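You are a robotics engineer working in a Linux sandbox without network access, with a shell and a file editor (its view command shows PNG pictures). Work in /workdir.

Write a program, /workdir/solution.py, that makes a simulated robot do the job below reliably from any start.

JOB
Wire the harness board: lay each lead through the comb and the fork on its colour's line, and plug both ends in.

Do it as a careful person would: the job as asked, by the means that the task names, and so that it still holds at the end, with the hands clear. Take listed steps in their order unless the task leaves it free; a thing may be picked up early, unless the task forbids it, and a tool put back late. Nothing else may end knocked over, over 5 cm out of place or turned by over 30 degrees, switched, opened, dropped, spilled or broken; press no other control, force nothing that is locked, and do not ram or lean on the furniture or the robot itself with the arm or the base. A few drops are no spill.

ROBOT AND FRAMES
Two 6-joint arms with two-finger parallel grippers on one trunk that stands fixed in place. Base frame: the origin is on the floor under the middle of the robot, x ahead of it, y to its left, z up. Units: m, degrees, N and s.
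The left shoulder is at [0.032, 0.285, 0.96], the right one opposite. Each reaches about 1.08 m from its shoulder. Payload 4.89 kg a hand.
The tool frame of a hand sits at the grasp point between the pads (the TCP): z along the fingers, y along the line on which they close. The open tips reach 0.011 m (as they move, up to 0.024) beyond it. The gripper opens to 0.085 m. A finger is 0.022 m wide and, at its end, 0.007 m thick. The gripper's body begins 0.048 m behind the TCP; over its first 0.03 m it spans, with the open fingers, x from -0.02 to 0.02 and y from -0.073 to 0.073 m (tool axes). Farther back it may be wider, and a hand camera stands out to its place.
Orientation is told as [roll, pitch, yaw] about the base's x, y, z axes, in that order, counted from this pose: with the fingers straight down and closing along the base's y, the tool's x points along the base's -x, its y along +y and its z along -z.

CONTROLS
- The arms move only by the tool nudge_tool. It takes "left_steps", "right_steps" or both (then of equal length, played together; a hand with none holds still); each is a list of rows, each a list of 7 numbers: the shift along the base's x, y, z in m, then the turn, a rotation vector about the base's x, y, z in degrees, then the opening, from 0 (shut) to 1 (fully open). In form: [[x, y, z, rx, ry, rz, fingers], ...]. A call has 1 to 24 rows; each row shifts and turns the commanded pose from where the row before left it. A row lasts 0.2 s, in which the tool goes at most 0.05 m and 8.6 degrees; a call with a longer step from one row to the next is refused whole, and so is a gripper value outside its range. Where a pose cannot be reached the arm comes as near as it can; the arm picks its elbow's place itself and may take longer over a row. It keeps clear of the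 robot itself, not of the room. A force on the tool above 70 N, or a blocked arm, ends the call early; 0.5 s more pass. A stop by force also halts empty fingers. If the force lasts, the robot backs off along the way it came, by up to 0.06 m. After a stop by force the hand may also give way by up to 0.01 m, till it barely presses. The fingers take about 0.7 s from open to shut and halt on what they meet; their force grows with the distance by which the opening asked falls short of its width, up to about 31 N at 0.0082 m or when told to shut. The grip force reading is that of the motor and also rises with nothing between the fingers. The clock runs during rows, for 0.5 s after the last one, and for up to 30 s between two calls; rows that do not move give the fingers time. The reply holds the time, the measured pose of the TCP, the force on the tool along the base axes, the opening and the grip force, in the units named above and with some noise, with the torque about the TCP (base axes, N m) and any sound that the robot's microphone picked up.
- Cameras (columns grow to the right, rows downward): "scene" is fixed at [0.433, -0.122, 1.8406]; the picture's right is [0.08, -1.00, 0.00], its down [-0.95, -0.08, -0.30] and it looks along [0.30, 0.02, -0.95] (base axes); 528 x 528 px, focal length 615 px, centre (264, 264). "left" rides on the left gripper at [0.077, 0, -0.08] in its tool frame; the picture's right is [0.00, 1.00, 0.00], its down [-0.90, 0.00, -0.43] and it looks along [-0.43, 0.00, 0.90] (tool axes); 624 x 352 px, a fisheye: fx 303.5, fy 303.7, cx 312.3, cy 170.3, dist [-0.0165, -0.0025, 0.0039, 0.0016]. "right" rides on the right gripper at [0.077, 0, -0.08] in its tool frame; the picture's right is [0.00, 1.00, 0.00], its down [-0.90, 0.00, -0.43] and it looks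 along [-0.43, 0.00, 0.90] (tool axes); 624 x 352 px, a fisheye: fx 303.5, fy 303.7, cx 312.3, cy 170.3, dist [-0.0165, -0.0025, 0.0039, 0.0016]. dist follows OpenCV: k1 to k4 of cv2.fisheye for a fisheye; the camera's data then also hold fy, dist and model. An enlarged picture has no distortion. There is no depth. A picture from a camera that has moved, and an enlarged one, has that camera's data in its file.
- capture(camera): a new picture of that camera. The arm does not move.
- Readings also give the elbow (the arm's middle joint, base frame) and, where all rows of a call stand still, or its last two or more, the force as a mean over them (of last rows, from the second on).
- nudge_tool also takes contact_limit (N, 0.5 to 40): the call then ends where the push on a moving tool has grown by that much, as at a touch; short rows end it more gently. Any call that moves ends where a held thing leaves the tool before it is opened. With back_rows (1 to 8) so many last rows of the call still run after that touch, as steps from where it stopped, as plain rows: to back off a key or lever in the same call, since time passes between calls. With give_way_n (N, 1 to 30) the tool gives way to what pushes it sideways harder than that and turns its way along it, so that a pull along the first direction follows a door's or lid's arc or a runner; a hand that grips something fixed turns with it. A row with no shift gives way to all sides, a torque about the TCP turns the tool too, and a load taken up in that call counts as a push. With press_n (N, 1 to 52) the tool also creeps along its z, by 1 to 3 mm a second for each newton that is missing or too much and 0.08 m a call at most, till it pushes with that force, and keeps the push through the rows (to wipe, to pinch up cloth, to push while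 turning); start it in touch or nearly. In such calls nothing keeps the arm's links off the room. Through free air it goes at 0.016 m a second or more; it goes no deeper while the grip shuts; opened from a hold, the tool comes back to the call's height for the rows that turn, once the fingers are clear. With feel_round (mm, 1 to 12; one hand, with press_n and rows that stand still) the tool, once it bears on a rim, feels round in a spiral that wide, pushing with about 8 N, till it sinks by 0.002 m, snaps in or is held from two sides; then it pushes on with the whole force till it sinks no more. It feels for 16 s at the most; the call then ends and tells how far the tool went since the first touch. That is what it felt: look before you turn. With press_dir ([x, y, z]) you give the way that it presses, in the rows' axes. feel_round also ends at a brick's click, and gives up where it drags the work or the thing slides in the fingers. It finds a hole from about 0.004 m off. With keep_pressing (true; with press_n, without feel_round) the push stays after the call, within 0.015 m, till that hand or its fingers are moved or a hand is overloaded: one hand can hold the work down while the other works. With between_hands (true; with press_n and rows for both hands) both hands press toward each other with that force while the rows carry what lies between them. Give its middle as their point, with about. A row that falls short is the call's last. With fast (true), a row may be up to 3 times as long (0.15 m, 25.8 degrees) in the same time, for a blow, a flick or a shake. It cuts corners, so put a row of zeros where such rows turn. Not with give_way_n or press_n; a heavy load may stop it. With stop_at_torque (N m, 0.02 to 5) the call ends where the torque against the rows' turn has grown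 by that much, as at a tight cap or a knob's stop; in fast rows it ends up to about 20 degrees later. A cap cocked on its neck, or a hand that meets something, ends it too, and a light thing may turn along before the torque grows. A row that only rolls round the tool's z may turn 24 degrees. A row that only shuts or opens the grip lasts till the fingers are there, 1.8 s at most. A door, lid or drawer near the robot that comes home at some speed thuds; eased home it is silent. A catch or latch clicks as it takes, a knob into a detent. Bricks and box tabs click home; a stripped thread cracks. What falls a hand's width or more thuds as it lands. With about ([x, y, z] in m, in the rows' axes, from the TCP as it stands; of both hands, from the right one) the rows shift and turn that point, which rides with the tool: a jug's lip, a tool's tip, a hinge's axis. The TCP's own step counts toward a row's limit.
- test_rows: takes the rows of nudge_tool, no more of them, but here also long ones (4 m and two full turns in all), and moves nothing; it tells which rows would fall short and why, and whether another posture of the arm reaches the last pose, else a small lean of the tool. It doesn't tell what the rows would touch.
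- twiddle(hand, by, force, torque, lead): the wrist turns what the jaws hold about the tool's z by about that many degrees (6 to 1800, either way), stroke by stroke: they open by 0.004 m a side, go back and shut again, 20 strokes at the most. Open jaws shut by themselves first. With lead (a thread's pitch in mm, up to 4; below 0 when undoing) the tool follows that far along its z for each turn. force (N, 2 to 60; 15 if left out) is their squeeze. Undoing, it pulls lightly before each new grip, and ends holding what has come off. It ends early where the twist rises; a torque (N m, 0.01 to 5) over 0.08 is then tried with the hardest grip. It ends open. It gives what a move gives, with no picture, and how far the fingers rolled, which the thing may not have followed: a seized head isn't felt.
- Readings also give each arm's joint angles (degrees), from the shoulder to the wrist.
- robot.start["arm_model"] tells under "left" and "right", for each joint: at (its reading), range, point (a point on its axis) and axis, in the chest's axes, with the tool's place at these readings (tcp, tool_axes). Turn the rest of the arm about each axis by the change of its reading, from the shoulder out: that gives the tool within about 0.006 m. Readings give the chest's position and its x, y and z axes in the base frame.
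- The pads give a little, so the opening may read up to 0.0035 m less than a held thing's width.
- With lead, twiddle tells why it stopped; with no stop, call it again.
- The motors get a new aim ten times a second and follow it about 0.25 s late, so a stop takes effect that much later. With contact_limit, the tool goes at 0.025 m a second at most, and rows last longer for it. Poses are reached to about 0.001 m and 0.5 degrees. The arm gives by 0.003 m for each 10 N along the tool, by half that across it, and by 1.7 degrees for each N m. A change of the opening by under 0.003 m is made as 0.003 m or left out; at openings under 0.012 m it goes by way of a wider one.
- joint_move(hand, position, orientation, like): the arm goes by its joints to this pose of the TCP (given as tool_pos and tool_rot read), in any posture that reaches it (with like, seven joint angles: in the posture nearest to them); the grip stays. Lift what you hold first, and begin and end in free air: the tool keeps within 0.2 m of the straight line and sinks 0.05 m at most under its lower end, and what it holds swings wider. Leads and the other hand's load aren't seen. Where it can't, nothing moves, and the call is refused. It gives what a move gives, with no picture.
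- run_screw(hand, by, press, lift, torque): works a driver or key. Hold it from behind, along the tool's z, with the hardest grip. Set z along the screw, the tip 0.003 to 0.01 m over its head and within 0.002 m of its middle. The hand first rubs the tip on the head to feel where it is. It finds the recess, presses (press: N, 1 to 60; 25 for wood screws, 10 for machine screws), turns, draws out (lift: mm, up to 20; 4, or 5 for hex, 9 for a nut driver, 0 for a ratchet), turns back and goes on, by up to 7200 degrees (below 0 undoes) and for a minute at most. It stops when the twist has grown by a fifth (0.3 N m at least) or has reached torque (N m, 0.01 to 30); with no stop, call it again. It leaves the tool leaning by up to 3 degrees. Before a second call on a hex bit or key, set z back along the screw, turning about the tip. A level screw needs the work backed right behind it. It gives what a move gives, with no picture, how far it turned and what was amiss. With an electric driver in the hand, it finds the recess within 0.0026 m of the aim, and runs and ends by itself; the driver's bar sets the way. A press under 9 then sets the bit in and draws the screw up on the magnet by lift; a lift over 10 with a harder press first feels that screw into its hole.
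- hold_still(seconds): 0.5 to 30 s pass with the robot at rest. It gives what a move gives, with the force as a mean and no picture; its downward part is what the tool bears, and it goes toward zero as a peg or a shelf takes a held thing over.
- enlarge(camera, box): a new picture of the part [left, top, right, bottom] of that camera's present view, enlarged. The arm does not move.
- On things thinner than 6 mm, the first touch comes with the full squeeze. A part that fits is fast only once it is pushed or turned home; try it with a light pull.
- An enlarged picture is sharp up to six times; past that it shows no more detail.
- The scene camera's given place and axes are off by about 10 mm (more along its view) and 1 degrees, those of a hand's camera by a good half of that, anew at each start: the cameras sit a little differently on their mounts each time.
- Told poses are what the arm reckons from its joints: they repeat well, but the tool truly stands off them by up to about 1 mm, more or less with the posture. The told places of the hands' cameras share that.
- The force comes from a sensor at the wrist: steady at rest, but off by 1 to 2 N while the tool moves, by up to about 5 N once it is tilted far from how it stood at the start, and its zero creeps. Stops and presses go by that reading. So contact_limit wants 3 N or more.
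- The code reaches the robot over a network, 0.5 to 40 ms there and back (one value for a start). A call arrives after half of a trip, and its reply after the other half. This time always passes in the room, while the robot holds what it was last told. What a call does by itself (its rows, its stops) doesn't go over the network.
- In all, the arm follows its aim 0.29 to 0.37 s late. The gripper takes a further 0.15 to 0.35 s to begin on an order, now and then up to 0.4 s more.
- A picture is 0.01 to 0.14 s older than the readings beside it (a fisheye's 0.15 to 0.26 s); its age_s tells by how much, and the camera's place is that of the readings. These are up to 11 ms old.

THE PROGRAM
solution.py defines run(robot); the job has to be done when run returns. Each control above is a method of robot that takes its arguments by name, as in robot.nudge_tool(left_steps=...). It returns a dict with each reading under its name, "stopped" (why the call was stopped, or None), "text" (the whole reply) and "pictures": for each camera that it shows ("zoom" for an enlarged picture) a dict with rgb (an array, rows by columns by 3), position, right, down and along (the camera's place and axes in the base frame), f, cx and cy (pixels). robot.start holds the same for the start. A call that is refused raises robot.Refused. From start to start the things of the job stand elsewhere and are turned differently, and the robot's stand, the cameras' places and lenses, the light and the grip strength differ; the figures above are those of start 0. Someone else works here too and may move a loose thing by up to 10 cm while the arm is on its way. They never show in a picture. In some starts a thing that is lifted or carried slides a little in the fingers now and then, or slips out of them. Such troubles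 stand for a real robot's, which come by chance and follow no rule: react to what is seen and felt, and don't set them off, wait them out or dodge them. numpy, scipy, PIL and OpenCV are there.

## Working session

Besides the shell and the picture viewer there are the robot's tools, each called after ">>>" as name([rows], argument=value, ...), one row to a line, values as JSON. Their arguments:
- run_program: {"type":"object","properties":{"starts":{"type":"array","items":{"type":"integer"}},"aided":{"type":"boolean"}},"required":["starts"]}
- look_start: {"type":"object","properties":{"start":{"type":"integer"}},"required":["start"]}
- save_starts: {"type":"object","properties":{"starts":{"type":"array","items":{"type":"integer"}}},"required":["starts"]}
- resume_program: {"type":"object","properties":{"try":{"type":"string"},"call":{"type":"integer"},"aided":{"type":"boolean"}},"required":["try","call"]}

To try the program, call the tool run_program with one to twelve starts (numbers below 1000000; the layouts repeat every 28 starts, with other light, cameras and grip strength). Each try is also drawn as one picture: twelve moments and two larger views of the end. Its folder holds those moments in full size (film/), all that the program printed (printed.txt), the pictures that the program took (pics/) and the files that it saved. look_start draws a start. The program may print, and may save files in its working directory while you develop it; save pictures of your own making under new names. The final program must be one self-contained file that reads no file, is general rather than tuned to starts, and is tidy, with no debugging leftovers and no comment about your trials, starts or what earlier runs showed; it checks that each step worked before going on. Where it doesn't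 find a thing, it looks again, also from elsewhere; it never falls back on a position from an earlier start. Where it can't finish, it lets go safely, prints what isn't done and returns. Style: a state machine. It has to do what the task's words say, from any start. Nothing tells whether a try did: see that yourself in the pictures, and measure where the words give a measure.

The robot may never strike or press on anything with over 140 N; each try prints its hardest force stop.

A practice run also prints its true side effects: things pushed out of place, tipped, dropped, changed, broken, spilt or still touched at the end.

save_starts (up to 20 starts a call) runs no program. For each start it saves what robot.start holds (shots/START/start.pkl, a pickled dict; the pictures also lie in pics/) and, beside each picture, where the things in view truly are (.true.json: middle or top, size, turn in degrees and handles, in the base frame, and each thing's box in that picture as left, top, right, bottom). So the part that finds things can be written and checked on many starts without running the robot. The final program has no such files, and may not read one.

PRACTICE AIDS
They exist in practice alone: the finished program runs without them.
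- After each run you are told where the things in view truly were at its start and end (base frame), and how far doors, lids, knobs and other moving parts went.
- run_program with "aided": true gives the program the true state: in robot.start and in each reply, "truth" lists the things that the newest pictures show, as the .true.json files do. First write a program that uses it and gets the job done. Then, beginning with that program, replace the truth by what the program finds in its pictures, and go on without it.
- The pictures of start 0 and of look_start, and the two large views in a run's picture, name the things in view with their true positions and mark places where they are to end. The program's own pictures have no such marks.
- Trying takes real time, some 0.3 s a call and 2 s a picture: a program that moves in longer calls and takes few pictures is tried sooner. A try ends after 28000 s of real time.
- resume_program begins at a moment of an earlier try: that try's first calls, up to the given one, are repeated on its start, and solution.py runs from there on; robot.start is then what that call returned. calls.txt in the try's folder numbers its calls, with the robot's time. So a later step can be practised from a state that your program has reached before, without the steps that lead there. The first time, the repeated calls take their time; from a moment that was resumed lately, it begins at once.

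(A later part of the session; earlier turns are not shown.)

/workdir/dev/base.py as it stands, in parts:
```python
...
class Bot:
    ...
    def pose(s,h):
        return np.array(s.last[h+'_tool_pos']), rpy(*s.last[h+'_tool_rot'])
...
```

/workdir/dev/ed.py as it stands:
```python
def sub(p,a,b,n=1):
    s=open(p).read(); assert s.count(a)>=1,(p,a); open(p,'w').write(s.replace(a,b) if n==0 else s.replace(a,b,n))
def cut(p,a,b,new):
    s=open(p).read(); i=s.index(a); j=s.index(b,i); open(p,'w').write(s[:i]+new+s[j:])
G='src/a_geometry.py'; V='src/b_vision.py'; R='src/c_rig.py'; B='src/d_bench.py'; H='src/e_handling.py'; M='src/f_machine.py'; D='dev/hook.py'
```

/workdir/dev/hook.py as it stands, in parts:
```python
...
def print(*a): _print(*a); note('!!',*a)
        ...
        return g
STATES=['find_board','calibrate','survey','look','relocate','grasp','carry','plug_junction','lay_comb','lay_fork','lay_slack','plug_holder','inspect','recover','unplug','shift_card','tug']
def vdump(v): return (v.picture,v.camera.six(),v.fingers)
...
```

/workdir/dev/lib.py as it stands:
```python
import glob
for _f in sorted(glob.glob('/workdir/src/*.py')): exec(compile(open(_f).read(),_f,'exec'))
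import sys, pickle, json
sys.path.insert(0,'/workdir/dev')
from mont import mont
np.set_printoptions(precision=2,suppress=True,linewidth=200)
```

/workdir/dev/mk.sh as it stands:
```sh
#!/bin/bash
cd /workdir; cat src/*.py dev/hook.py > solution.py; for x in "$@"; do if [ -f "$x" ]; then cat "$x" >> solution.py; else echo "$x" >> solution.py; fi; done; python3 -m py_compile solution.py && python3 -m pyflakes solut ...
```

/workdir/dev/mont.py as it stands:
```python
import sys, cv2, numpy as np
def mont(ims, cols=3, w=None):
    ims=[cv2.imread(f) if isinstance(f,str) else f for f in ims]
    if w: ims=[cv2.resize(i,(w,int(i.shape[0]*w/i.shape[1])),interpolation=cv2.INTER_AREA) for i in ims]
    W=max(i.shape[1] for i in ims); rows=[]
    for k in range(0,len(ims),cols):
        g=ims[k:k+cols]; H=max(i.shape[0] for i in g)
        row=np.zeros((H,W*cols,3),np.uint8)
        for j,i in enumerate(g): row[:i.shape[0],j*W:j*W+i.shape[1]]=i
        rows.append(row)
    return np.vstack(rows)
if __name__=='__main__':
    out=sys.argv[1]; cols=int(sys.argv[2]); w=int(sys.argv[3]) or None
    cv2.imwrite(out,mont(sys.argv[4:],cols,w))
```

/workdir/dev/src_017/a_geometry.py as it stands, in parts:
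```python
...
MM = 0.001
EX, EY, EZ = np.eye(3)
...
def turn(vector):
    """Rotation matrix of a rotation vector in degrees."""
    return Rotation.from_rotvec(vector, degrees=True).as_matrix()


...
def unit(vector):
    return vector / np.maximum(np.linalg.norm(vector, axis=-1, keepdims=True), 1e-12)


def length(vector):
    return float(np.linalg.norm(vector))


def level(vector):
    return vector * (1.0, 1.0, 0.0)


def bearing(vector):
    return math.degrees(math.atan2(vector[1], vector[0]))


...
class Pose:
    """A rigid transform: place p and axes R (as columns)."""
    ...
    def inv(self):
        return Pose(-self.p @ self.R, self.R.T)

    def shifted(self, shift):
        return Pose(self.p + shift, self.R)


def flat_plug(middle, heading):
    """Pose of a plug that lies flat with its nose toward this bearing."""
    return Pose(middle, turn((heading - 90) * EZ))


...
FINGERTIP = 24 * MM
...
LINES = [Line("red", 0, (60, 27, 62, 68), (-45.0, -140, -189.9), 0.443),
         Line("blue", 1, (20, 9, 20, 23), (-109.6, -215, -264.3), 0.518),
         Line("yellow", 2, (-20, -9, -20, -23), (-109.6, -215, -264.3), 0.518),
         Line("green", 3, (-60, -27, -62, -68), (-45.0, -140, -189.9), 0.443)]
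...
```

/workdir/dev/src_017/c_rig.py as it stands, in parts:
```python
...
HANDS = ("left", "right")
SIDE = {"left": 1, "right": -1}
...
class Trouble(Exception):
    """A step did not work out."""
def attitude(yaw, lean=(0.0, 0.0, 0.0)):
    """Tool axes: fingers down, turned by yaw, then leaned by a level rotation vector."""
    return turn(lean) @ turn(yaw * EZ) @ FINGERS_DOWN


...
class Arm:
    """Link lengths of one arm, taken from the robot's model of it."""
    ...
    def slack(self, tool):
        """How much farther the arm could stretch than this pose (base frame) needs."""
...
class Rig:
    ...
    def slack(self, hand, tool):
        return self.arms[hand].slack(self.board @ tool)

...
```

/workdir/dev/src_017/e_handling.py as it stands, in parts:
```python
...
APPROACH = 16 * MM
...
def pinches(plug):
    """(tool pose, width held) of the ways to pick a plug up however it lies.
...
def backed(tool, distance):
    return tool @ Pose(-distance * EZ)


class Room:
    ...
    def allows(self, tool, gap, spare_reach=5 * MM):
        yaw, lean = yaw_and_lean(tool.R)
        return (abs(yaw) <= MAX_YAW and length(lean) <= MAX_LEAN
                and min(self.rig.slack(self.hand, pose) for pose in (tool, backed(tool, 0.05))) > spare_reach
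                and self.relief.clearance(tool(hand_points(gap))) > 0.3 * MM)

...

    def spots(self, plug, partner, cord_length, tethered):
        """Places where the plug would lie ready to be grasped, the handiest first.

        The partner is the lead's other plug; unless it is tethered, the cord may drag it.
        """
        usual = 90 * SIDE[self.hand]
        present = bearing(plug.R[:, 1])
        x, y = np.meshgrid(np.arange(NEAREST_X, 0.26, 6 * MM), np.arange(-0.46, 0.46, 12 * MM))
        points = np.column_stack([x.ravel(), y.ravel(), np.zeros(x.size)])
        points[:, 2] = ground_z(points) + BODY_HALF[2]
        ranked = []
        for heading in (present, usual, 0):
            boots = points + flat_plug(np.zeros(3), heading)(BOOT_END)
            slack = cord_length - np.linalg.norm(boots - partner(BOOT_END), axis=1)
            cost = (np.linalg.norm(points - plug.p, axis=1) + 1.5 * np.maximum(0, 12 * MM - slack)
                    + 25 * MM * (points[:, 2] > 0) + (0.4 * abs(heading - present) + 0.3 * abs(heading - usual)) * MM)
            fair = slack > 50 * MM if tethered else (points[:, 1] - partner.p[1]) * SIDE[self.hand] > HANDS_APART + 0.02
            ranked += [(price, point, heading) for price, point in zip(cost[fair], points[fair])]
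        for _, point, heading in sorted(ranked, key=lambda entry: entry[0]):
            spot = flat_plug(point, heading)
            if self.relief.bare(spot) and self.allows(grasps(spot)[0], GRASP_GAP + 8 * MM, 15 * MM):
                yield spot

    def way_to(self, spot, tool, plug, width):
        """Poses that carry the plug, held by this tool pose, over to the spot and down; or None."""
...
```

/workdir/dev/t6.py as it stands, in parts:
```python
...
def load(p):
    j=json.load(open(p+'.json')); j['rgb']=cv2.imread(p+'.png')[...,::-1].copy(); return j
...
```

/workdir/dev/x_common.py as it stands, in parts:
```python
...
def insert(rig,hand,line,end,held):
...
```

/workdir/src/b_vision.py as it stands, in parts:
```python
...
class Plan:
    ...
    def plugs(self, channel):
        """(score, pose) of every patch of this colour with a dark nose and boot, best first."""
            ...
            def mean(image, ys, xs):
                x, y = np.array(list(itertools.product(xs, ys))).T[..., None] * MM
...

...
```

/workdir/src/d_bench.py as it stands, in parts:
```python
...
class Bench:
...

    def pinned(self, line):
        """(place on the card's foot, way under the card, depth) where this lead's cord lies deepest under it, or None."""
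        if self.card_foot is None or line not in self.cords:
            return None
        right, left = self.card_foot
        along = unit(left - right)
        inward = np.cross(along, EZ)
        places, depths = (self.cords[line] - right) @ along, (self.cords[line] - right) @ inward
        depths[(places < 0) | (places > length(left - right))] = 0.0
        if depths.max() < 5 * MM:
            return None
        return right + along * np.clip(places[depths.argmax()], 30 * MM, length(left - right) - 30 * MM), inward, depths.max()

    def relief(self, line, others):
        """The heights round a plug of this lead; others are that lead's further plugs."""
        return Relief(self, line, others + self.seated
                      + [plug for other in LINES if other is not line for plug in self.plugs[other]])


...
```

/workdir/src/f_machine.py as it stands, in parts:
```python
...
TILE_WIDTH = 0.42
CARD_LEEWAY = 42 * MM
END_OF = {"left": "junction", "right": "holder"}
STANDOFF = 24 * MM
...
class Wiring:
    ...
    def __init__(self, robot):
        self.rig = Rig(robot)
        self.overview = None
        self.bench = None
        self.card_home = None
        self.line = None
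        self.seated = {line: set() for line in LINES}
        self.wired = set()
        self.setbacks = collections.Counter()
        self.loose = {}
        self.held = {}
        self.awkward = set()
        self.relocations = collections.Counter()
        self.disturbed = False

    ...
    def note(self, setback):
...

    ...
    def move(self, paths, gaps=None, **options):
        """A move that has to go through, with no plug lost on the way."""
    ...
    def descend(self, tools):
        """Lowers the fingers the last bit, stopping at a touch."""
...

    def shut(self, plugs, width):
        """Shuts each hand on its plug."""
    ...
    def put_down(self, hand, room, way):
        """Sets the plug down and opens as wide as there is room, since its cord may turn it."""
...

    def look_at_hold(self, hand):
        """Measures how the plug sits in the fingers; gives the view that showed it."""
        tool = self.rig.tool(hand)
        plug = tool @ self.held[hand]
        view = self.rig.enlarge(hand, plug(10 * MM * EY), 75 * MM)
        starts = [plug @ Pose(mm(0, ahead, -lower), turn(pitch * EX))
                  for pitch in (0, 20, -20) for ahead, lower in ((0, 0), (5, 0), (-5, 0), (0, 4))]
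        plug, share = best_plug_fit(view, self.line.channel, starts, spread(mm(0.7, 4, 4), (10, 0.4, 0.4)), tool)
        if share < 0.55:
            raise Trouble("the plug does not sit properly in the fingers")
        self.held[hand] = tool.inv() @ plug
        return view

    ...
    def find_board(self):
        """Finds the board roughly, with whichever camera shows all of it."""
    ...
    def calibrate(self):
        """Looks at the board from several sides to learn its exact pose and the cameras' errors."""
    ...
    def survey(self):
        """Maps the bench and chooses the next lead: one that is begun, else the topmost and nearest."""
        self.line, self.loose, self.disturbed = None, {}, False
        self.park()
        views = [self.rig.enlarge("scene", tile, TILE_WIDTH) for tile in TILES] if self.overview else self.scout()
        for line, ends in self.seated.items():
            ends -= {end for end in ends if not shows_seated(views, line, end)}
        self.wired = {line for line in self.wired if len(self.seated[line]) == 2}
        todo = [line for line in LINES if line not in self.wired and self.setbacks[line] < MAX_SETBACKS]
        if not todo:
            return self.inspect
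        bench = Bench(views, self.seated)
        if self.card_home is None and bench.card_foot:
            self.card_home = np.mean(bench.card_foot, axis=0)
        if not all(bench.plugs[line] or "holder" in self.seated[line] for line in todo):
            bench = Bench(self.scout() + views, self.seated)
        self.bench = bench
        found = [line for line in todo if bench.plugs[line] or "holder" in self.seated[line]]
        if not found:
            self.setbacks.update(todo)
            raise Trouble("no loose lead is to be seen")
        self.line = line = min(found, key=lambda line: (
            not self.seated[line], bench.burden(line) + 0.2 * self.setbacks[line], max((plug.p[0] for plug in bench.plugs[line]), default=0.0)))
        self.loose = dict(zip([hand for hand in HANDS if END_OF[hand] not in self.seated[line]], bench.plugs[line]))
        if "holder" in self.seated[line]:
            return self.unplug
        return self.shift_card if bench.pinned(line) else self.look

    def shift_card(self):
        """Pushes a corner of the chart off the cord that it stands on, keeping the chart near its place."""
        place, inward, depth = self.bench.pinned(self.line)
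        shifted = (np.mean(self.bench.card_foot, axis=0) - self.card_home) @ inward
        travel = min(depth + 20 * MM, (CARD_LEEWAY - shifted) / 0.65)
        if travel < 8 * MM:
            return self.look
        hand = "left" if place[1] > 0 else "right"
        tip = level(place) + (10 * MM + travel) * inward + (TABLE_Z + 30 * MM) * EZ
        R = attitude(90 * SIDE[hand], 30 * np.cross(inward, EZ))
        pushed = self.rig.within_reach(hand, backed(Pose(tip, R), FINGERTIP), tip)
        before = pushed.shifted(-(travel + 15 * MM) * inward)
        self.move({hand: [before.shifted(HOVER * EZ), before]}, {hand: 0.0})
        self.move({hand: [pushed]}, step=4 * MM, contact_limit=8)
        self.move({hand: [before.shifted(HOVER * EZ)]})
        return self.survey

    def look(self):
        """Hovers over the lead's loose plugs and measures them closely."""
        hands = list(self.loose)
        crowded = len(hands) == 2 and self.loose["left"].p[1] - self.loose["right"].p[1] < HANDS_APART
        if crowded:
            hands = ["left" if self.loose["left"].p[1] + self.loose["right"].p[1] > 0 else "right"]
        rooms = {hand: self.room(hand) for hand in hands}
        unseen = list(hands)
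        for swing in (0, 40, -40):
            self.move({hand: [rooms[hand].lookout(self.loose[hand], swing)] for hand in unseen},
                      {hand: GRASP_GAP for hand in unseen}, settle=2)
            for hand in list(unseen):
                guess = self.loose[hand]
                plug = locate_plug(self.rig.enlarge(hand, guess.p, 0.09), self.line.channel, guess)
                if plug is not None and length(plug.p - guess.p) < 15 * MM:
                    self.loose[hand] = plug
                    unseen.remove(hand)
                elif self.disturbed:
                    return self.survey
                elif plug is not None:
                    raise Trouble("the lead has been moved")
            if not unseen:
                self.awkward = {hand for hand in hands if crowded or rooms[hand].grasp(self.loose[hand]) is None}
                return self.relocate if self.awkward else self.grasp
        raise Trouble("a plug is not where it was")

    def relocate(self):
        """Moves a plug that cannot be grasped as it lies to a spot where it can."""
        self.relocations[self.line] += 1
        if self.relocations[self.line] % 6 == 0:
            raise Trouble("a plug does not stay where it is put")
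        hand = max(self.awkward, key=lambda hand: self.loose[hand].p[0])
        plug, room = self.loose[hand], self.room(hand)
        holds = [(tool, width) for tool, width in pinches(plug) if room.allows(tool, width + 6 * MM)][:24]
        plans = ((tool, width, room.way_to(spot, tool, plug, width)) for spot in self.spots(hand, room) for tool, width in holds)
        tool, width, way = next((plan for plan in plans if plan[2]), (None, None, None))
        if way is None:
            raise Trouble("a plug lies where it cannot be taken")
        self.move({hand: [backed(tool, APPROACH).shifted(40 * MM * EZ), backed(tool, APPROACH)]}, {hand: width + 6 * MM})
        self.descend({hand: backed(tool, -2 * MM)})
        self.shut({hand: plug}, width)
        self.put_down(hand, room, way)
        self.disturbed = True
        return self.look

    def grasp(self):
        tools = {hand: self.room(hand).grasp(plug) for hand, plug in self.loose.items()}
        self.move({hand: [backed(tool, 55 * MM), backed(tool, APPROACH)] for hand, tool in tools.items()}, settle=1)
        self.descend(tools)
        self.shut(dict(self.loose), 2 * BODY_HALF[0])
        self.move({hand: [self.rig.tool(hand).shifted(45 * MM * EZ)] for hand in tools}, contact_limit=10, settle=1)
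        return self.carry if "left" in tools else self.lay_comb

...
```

View /workdir/view/a.png

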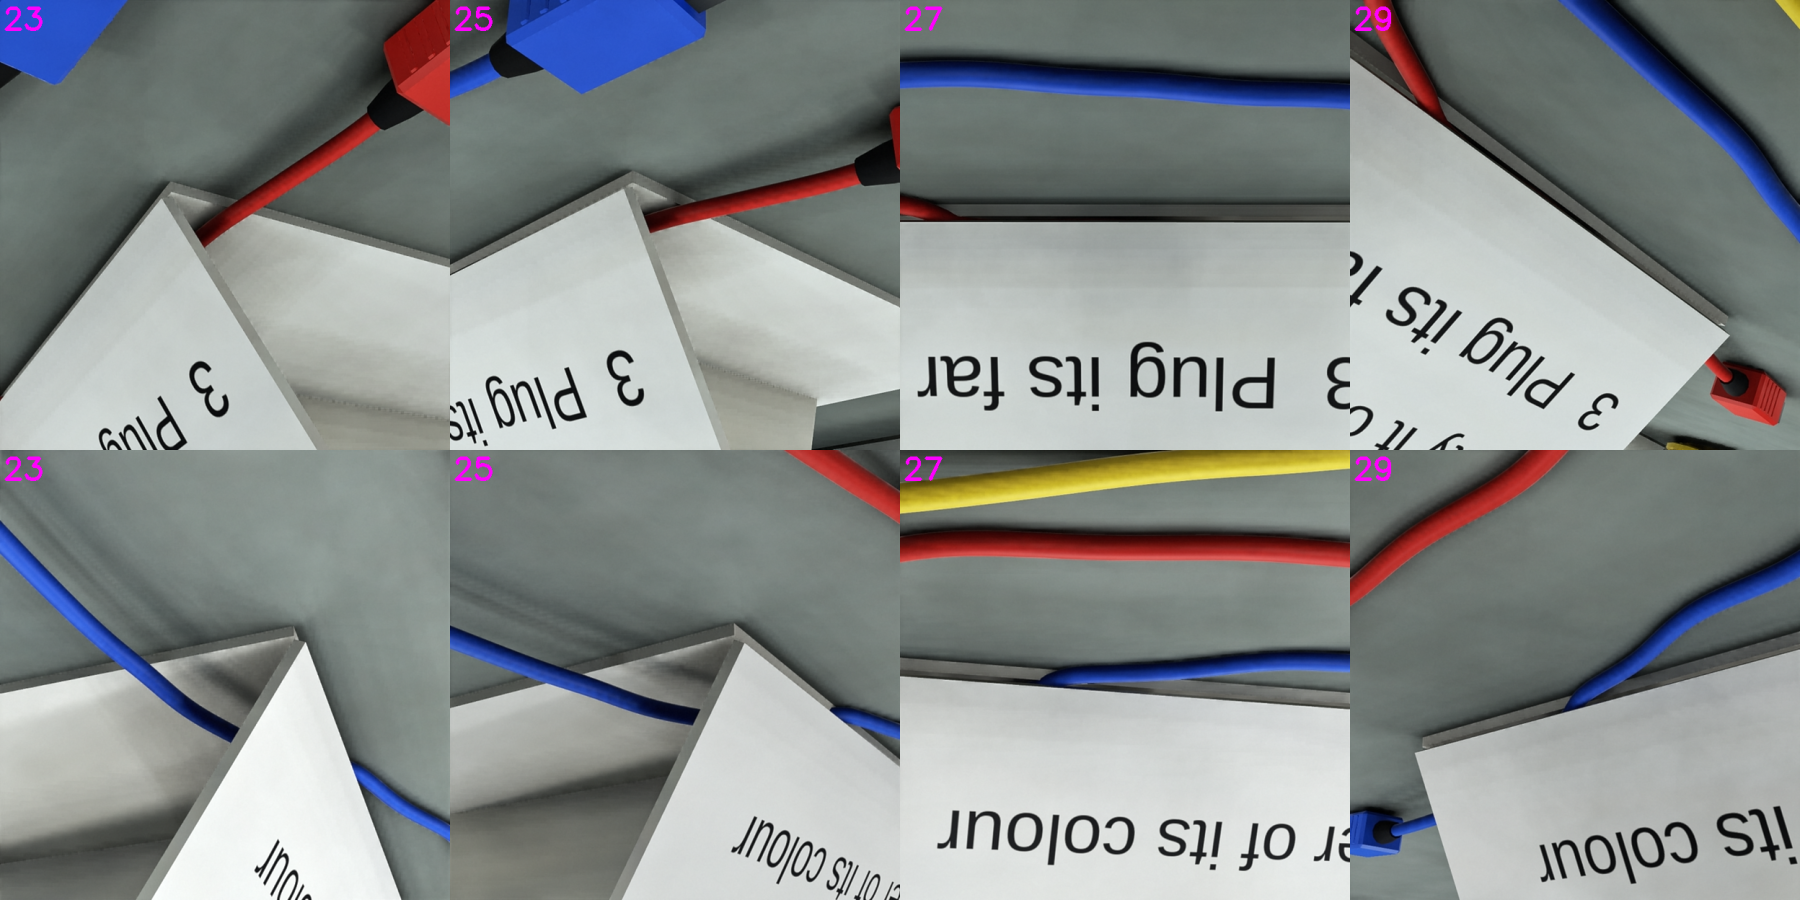

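```bash
cd /workdir && python3 - <<'EOF'
exec(open('dev/ed.py').read())
cut(B,'    def pinned(self, line):','    def relief(self, line, others):','''    def snag(self, line):
        """Where this lead's cord is caught in the slit along the chart's foot, or None.

        Gives the nearer end of the slit, the way out through it, and how far in the cord is caught.
        """
        if self.card_foot is None or line not in self.cords:
            return None
        right, left = self.card_foot
        along, width = unit(left - right), length(left - right)
        places, depths = ((self.cords[line] - right) @ axis for axis in (along, np.cross(along, EZ)))
        behind = (places > 0) & (places < width) & (depths > 0)
        if not np.any(depths[behind] > 5 * MM):
            return None
        if places[behind].mean() < width / 2:
            return right, -along, places[behind].max()
        return left, along, width - places[behind].min()

''')
cut(M,'    def shift_card(self):','    def look(self):','')
sub(M,'''        if "holder" in self.seated[line]:
            return self.unplug
        return self.shift_card if bench.pinned(line) else self.look
''','''        return self.unplug if "holder" in self.seated[line] else self.look
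''')
sub(M,'''        if self.card_home is None and bench.card_foot:
            self.card_home = np.mean(bench.card_foot, axis=0)
''','')
sub(M,'''        self.card_home = None
''','')
sub(M,'CARD_LEEWAY = 42 * MM\n','')
sub(M,'''                self.awkward = {hand for''','''                if self.bench.snag(self.line):
                    return self.unsnag
                self.awkward = {hand for''')
cut(M,'    def relocate(self):','    def grasp(self):','''    def unsnag(self):
        """Draws the cord out along the slit in the chart's foot; any other way, it would drag the chart."""
        corner, outward, inside = self.bench.snag(self.line)
        hand = min(self.loose, key=lambda hand: length(self.loose[hand].p - corner))
        plug, room = self.loose[hand], self.room(hand)
        beside = (plug.p - corner) @ outward
        stops = [flat_plug(corner + distance * outward + forward * np.cross(outward, EZ) * -SIDE[hand], bearing(outward))
                 for distance, forward in ((beside + 15 * MM, 0.0), (beside + inside + 50 * MM, 15 * MM))]
        self.nip(hand, room, ((tool, width, room.way_along(stops, tool, plug, width)) for tool, width in room.holds(plug)))
        return self.survey

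    def relocate(self):
        """Moves a plug that cannot be grasped as it lies to a spot where it can."""
        hand = max(self.awkward, key=lambda hand: self.loose[hand].p[0])
        plug, room = self.loose[hand], self.room(hand)
        holds = room.holds(plug)
        self.nip(hand, room, ((tool, width, room.way_to(spot, tool, plug, width))
                              for spot in self.spots(hand, room) for tool, width in holds))
        self.disturbed = True
        return self.look

''')
sub(M,'''    def look_at_hold(self, hand):''','''    def nip(self, hand, room, plans):
        """Moves a loose plug by the first of the plans (tool pose, width held, way) that has a way."""
        self.relocations[self.line] += 1
        if self.relocations[self.line] % 6 == 0:
            raise Trouble("a plug does not stay where it is put")
        tool, width, way = next((plan for plan in plans if plan[2]), (None, None, None))
        if way is None:
            raise Trouble("a plug lies where it cannot be taken")
        self.move({hand: [backed(tool, APPROACH).shifted(40 * MM * EZ), backed(tool, APPROACH)]}, {hand: width + 6 * MM})
        self.descend({hand: backed(tool, -2 * MM)})
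        self.shut({hand: self.loose[hand]}, width)
        self.put_down(hand, room, way)

    def look_at_hold(self, hand):''')
sub(H,'''    def spots(self, plug, partner''','''    def holds(self, plug):
        return [(tool, width) for tool, width in pinches(plug) if self.allows(tool, width + 6 * MM)][:24]

    def spots(self, plug, partner''')
s=open(H).read()
s+='''
    def way_along(self, stops, tool, plug, width):
        """Poses that take the held plug over these places, low enough to draw its cord along the ground; or None."""
        tools = [stop @ plug.inv() @ tool for stop in stops]
        if not all(self.allows(pose.shifted(15 * MM * EZ), width, 0.0) for pose in tools):
            return None
        return [pose.shifted(8 * MM * EZ) for pose in [tool] + tools] + [tools[-1]]
'''
open(H,'w').write(s)
sub(D,"'shift_card'","'unsnag'")
EOF
cat > dev/x6.py <<'EOF'
def MAIN(w):
    w.find_board(); w.calibrate()
    for i in range(3):
        w.survey()
        note('foot',np.array(w.bench.card_foot)*1e3)
        ls=[l for l in LINES if w.bench.snag(l)]
        if not ls: break
        w.line=ls[0]; w.loose=dict(zip(HANDS,w.bench.plugs[w.line])); note(w.bench.snag(w.line))
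        w.look()()
EOF
dev/mk.sh dev/x6.py
```

```text
(no output)
```

>>> run_program(starts=[3,5])

```text
start 3: the program ran to its end; ended at 67 s after 55 calls; force stops 0; side effects: none; picture: runs/020_start3/film.png
truly, at the start (base frame, m): sensor lead middle [1.022, 0.003, 0.745]; lead plug middle [1.082, 0.236, 0.747], turned -10.0 degrees; lead plug middle [0.979, -0.231, 0.747], turned -176.0 degrees; sensor lead middle [1.013, -0.065, 0.743]; lead plug middle [1.008, 0.214, 0.747], turned -7.0 degrees; lead plug middle [1.016, -0.342, 0.747], turned 162.0 degrees; sensor lead middle [0.963, -0.082, 0.743]; lead plug middle [0.953, 0.2, 0.747], turned 2.0 degrees; lead plug middle [0.973, -0.364, 0.747], turned -178.0 degrees; sensor lead middle [0.719, -0.122, 0.743]; lead plug middle [0.724, 0.123, 0.747], turned -1.0 degrees; lead plug middle [0.713, -0.366, 0.747], turned 179.0 degrees
truly, at the end (base frame, m): sensor lead middle [0.993, 0.24, 0.745]; lead plug middle [1.01, 0.481, 0.747], turned 4.0 degrees; lead plug middle [0.98, -0.002, 0.747], turned 179.0 degrees; sensor lead middle [0.996, -0.041, 0.743]; lead plug middle [0.963, 0.239, 0.747], turned 11.0 degrees; lead plug middle [1.018, -0.322, 0.747], turned -178.0 degrees; sensor lead middle [0.963, -0.082, 0.743]; lead plug middle [0.953, 0.2, 0.747], turned 2.0 degrees; lead plug middle [0.973, -0.364, 0.747], turned -178.0 degrees; sensor lead middle [0.719, -0.122, 0.743]; lead plug middle [0.724, 0.123, 0.747], turned -1.0 degrees; lead plug middle [0.713, -0.366, 0.747], turned 179.0 degrees

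start 5: the program ran to its end; ended at 84 s after 65 calls; force stops 0; side effects: none; picture: runs/020_start5/film.png
truly, at the start (base frame, m): sensor lead middle [0.943, -0.073, 0.743]; lead plug middle [0.942, 0.171, 0.747], turned 0.0 degrees; lead plug middle [0.944, -0.318, 0.747], turned -180.0 degrees; sensor lead middle [1.002, -0.056, 0.745]; lead plug middle [0.98, 0.225, 0.747], turned 5.0 degrees; lead plug middle [1.028, -0.335, 0.748], turned 178.0 degrees; sensor lead middle [0.898, 0.051, 0.743]; lead plug middle [0.878, 0.333, 0.747], turned 4.0 degrees; lead plug middle [0.918, -0.23, 0.747], turned -176.0 degrees; sensor lead middle [0.652, 0.053, 0.743]; lead plug middle [0.653, 0.298, 0.747], turned 0.0 degrees; lead plug middle [0.651, -0.191, 0.747], turned 180.0 degrees
truly, at the end (base frame, m): sensor lead middle [0.939, -0.073, 0.743]; lead plug middle [0.942, 0.171, 0.747], turned 0.0 degrees; lead plug middle [0.909, -0.315, 0.747], turned 163.0 degrees; sensor lead middle [0.926, -0.327, 0.744]; lead plug middle [0.959, -0.048, 0.747], turned -9.0 degrees; lead plug middle [0.891, -0.602, 0.747], turned 159.0 degrees; sensor lead middle [0.898, 0.051, 0.743]; lead plug middle [0.878, 0.333, 0.747], turned 4.0 degrees; lead plug middle [0.918, -0.23, 0.747], turned -176.0 degrees; sensor lead middle [0.652, 0.053, 0.743]; lead plug middle [0.653, 0.298, 0.747], turned 0.0 degrees; lead plug middle [0.651, -0.191, 0.747], turned 180.0 degrees; harness clip middle [1.129, -0.596, 0.752], turned -20.0 degrees; harness clip middle [1.151, -0.648, 0.752], turned 10.0 degrees; parts bin middle [1.15, -0.62, 0.79], turned -88.0 degrees; wiring chart middle [1.028, -0.302, 0.873], turned -97.0 degrees
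```

```bash
cd /workdir && for s in 3 5; do grep -A9 "unsnag\|^foot" runs/020_start$s/out.txt | grep -v "best_plug\|^--" | cut -c1-130 | head -40; done; echo; sed -n '/== n260 /,/== n395 /p' runs/018_start5/out.txt | grep "mv\|==" | sed 's/l \[[^r]* r /r /; s/err \[[^]]*\]//' | awk '{print}' | grep -v "mv n[0-9]* l" | cut -c1-100 | head -60
```

```text
foot [[ 232. -197.   -5.]
 [ 223.  217.   -5.]]
(array([ 0.2,  0.2, -0. ]), array([-0.,  1.,  0.]), np.float64(0.045011104492485465))
== n21 t20 look red
       mv n22 l [220.9 296.4  73. ] err [0.4 0.3 0.3] F [-1.3  0.  -0.4] gap 25.3 r [ 143.1 -180.5   79.3] err [-0.1 -0.1 -0.3] F 
== n24 t25 unsnag red
       mv n25 l [229.4 290.2  34.3] err [-0.5 -0.5  0.1] F [-1.3  0.   0.5] gap 32.3
     n26 stopped in row 7 (left hand): the force on the tool changed by as much as was asked; the c | None
       mv n26 l [238.5 289.1  19.3] err [0.3 0.3 1. ] F [-1.8  0.5  1.3] gap 32.3
       mv n27 l [238.5 289.7  20.1] err [0.  0.6 0.8] F [-1.6  1.   1.9] gap 25.9
       mv n28 l [186.6 378.4  26.1] err [-0.6 -0.5 -0.8] F [-0.9 -1.3  0.1] gap 25.9
     n29 stopped in row 3 (left hand): the force on the tool changed by as much as was asked; the c | None
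       mv n29 l [187.5 378.5  21. ] err [ 0.3 -0.4  3.6] F [-0.9 -0.5  1.2] gap 25.9
       mv n30 l [187.5 378.5  21. ] err [0. 0. 0.] F [-1.2  0.   0.7] gap 49.9
       mv n31 l [175.5 378.6  84.7] err [-0.2  0.4 -0.3] F [-1.2  0.  -0.4] gap 49.9
foot [[ 203. -111.   -5.]
 [ 199.  300.   -5.]]
(array([ 0.2,  0.3, -0. ]), array([-0.,  1.,  0.]), np.float64(0.10200490158186387))
== n38 t42 look red
       mv n39 l [185.9 384.6  78.4] err [-0.8  0.8  0.2] F [-0.6  0.  -0.4] gap 24.8 r [ 142.4 -103.7   79. ] err [-0.2  0.   0.3]
== n41 t48 unsnag red
       mv n42 l [194.7 378.5  38.6] err [ 0.1 -0.7  0.4] F [-1.   0.4 -0. ] gap 32.0
       mv n43 l [198.7 379.5  22.7] err [-0.3  0.6  1.9] F [-0.3  0.9  2.4] gap 32.0
       mv n44 l [198.7 379.5  23.5] err [-0.   0.   0.8] F [-1.3  0.6  3.6] gap 25.9
       mv n45 l [175.6 529.9  28.1] err [ 0.8 -0.2 -2.2] F [-0.7 -0.3 -0.2] gap 25.9
     n46 stopped in row 3 (left hand): the force on the tool changed by as much as was asked; the c | None
       mv n46 l [174.7 529.6  23.2] err [-0.1 -0.5  2.4] F [-0.5  0.   1.2] gap 25.9
       mv n47 l [174.7 529.6  23.2] err [0. 0. 0.] F [-0.7 -0.8  0.4] gap 49.9
       mv n48 l [168.5 530.6  84.9] err [-0.1  1.1 -0.1] F [-1.  -0.3 -0.4] gap 49.9
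== n48 t62 survey red
foot [[167.  95.  -5.]
 [180. 451.  -5.]]
end n55 t66 cpu 6
foot [[ 217. -186.   -5.]
 [ 312.  218.   -5.]]
(array([ 0.2, -0.2, -0. ]), array([-0.2, -1. , -0. ]), np.float64(0.053595100880537996))
== n21 t20 look blue
       mv n22 l [192.4 275.4  79.4] err [-0.4 -0.5 -0.1] F [ 0.4  0.2 -0.2] gap 25.2 r [ 231.9 -287.9   77.7] err [-0.9 -0.8 -0.4]
== n24 t26 unsnag blue
       mv n25 r [ 241.2 -290.    39.7] err [ 1.2 -0.1  0.9] F [-0.9 -0.2  0.1] gap 32.4
     n26 stopped in row 7 (right hand): the force on the tool changed by as much as was asked; the  | None
       mv n26 r [ 243.8 -288.5   25. ] err [-0.6 -0.3  3.6] F [-1.2  0.2  1.2] gap 32.4
       mv n27 r [ 244.  -288.8   25.6] err [ 0.2 -0.3  0.6] F [-1.2  0.   1.4] gap 26.0
       mv n28 r [ 151.3 -368.1   29.7] err [-0.1  0.7 -0.6] F [-0.7  1.  -0.5] gap 26.0
     n29 stopped in row 3 (right hand): the force on the tool changed by as much as was asked; the  | None
       mv n29 r [ 151.6 -368.6   24.5] err [0.2 0.2 3.7] F [-1.2  0.6  1. ] gap 26.0
       mv n30 r [ 151.6 -368.6   24.5] err [0. 0. 0.] F [-1.2  0.  -0. ] gap 50.1
       mv n31 r [ 144.8 -367.3   84.3] err [-0.8 -0.2 -0.7] F [-0.8  0.6 -0.8] gap 50.1
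foot [[ 183. -273.   -5.]
 [ 262.  136.   -5.]]
(array([ 0.2, -0.3, -0. ]), array([-0.2, -1. , -0. ]), np.float64(0.045890178767124236))
== n38 t43 look blue
       mv n39 l [188.7 194.5  79.2] err [-0.2  0.8  0.5] F [ 0.2 -0.  -0.3] gap 25.2 r [ 161.3 -368.    80.1] err [-0.1 -0.4  0.1]
== n41 t48 unsnag blue
       mv n42 r [ 162.4 -369.4   38.9] err [ 1.1  0.3 -0.5] F [-0.5 -0.1  0.8] gap 32.0
     n43 stopped in row 6 (right hand): the force on the tool changed by as much as was asked; the  | None
       mv n43 r [ 161.3 -369.1   23.9] err [-0.2 -0.   2.5] F [-0.8 -0.3  1.4] gap 32.0
       mv n44 r [ 161.3 -368.8   24.7] err [0.  0.3 0.8] F [-0.5  0.3  2.5] gap 26.0
       mv n45 r [ 131.5 -460.7   29. ] err [ 0.1 -0.6 -1.2] F [-0.4  1.3  0.1] gap 26.0
     n46 stopped in row 3 (right hand): the force on the tool changed by as much as was asked; the  | None
       mv n46 r [ 131.4 -460.4   24.4] err [ 0.  -0.3  3.7] F [-0.3 -0.1  0.8] gap 26.0
       mv n47 r [ 131.4 -460.4   24.4] err [0. 0. 0.] F [-0.2  0.   0.1] gap 50.1
       mv n48 r [ 131.  -460.4   84.3] err [-0.1  0.  -0.7] F [-0.1  0.3  0.1] gap 50.1
foot [[ 156. -360.   -5.]
 [ 219.   53.   -5.]]
(array([ 0.2, -0.4, -0. ]), array([-0.2, -1. , -0. ]), np.float64(0.048657484667308466))
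== n55 t65 look blue
       mv n56 l [174.2 106.2  77.5] err [0.3 1.  0. ] F [ 0.6 -0.  -0.6] gap 25.2 r [ 132.8 -458.7   80. ] err [-1.1 -0.3  0. ] F 
== n58 t71 unsnag blue
       mv n59 r [ 134.7 -459.6   39.1] err [1.2 0.  0.2] F [-0.  -0.1  0.3] gap 32.0
     n60 stopped in row 7 (right hand): the force on the tool changed by as much as was asked; the  | None
       mv n60 r [ 134.5 -459.9   23.8] err [ 0.8 -0.7  2.9] F [-0.6  0.   1.2] gap 32.0
       mv n61 r [ 134.5 -459.6   24.6] err [0.  0.3 0.8] F [-0.5 -0.9  2.8] gap 26.0

== n260 t342 grasp blue
       mv n261 r [ 192.9 -306.3   29.6]  F [0.4 0.1 0.4] gap 24.8 l [153.3 238.1  28.8] err [ 0.2  0
       mv n262 r [ 193.  -305.3   13.2]  F [ 0.2 -0.   0.9] gap 24.8 l [153.4 238.2  13.3] err [0.3 
       mv n263 r [ 193.  -305.4   13.5]  F [ 0.3 -0.5  0.9] gap 17.9 l [153.5 238.2  13.7] err [ 0.1
       mv n264 r [ 193.2 -304.5   57.5]  F [-0.2  2.6 -1.8] gap 17.9 l [153.1 238.2  58.4] err [-0.4
== n264 t349 carry blue
== n268 t358 plug_junction blue
== n275 t368 lay_comb blue
== n282 t375 lay_fork blue
== n286 t380 lay_slack blue
       mv n287 r [  22.7 -223.5   37.5]  F [ 0.3 -0.8  0.9] gap 17.9
== n291 t386 lay_comb blue
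== n292 t386 recover blue
       mv n293 r [  15.8 -215.9   41.5]  F [ 0.1 -0.9  1. ] gap 17.9
       mv n294 r [  15.3 -215.7   26.1]  F [0.4 0.3 2.4] gap 17.9
       mv n295 r [  15.2 -215.7   25.3]  F [0.2 0.2 0.4] gap 42.0
       mv n296 r [  14.7 -215.8   85.6]  F [ 0.1  0.1 -0.3] gap 42.0
== n296 t392 survey blue
       mv n308 r [  96.8 -399.9  299.5]  F [ 0.4 -0.2 -0.4] gap 24.8
       mv n314 r [-204.6 -399.8  299.2]  F [-0.1  0.1 -0.8] gap 24.8
== n316 t419 look blue
       mv n317 r [  14.6 -229.2   91.3]  F [-0.3 -0.3  0.1] gap 24.8
== n318 t423 grasp blue
       mv n319 r [  14.6 -235.5   44.9]  F [ 0.2 -0.  -0.2] gap 24.8
       mv n320 r [  16.  -230.5   29.7]  F [-0.1 -0.4  0.1] gap 24.8
       mv n321 r [  16.  -230.6   29.7]  F [0.1 0.1 0.1] gap 17.9
       mv n322 r [  16.4 -230.3   74.7]  F [-0.2  0.  -1. ] gap 17.9
== n322 t431 lay_comb blue
       mv n324 r [  16.6 -225.9   99.8]  F [-0.5  0.1 -1.6] gap 17.9
       mv n330 r [ -25.5 -227.2  301.7]  F [ 0.3  0.5 -2.9] gap 17.9
== n336 t449 lay_fork blue
== n340 t453 lay_slack blue
       mv n341 r [  23.4 -222.8   38.1]  F [ 0.1 -0.5  0.7] gap 17.9
== n345 t460 recover blue
       mv n346 r [  17.4 -216.3   42.1]  F [ 0.3 -0.6  0.3] gap 17.9
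       mv n347 r [  16.9 -215.5   27. ]  F [ 0.6 -0.4  1.7] gap 17.9
       mv n348 r [  16.6 -215.7   26.4]  F [-0.  -0.4 -0.3] gap 36.0
       mv n349 r [  17.9 -215.8   84.9]  F [ 0.2 -0.2 -1.3] gap 36.0
== n349 t466 survey blue
       mv n361 r [  95.3 -400.4  299.1]  F [-0.2  0.1 -0.2] gap 24.8
       mv n367 r [-204.2 -399.7  298.6]  F [ 0.1 -0.6 -0.1] gap 24.8
== n369 t492 look blue
       mv n370 r [  15.1 -227.7   92.1]  F [-0.1 -0.7 -0.3] gap 24.8
== n371 t496 grasp blue
       mv n372 r [  16.7 -235.2   44.7]  F [-0.1 -0.2 -0.2] gap 24.8
       mv n373 r [  17.9 -229.7   30.1]  F [-0.1  0.  -0.2] gap 24.8
       mv n374 r [  17.8 -229.6   30.1]  F [-0.4 -0.1 -0.3] gap 17.9
       mv n375 r [  17.7 -230.    75. ]  F [ 0.1 -0.  -1.5] gap 17.9
== n375 t504 lay_comb blue
       mv n377 r [  18.3 -224.5   99.5]  F [ 0.3 -0.6 -2.2] gap 17.9
== n384 t517 lay_fork blue
== n390 t522 lay_slack blue
       mv n391 r [  23.5 -224.    38.2]  F [-0.1 -0.7  0.4] gap 17.9
== n395 t529 plug_holder blue
```

```bash
cd /workdir && cat > dev/t8.py <<'EOF'
import sys; sys.path.insert(0,'/workdir/dev')
from lib import *
st=pickle.load(open('/workdir/shots/3/start.pkl','rb'))
for h in HANDS:
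    a=Arm(st['arm_model'][h],np.array(st['chest position'])); print(h,a.shoulder,a.tool,a.offset,a.wrist_link,a.span)
print({k:np.round(v,3).tolist() for k,v in st['arm_model']['left'].items()})
def best(h,tip):
    a=Arm(st['arm_model'][h],np.array(st['chest position'])); out=[]
    o=unit(level(tip-a.shoulder))
    for lean in (0,20,35,45,55,65,75,85):
        b=[]
        for d in range(-40,41,10):
            R=attitude(0,lean*np.cross(turn(d*EZ)@o,EZ)); b.append((round(1e3*a.slack(backed(Pose(tip,R),FINGERTIP))),d))
        out.append((lean,)+max(b))
    return out
for name,h,tip in (('3 near corner','right',(1.075,.167,.78)),('5 near corner','left',(1.02,-.24,.78)),('3 far edge','right',(1.10,-.235,.80)),('5 far edge','left',(1.13,.15,.80)),('3 top','right',(1.19,-.22,1.01)),('5 top','right',(1.125,-.25,1.01))):
    print(name,best(h,np.array(tip)))
EOF
python3 dev/t8.py
```

```text
left [0.06 0.42 0.96] 0.24207966995704522 -0.1340088603531612 0.09999485629148255 0.8170549822273168
right [ 0.06 -0.42  0.96] 0.24196956512335058 0.13394911659177816 0.1000575778604474 0.8169352501677185Traceback (most recent call last):
  File "/workdir/dev/t8.py", line 6, in <module>
    print({k:np.round(v,3).tolist() for k,v in st['arm_model']['left'].items()})
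             ~~~~~~~~^^^^^
    return _wrapfunc(a, 'round', decimals=decimals, out=out)
    return _wrapit(obj, method, *args, **kwds)
    result = getattr(arr, method)(*args, **kwds)
numpy._core._exceptions._UFuncOutputCastingError: Cannot cast ufunc 'multiply' output from dtype('float64') to dtype('bool') with casting rule 'same_kind'
```

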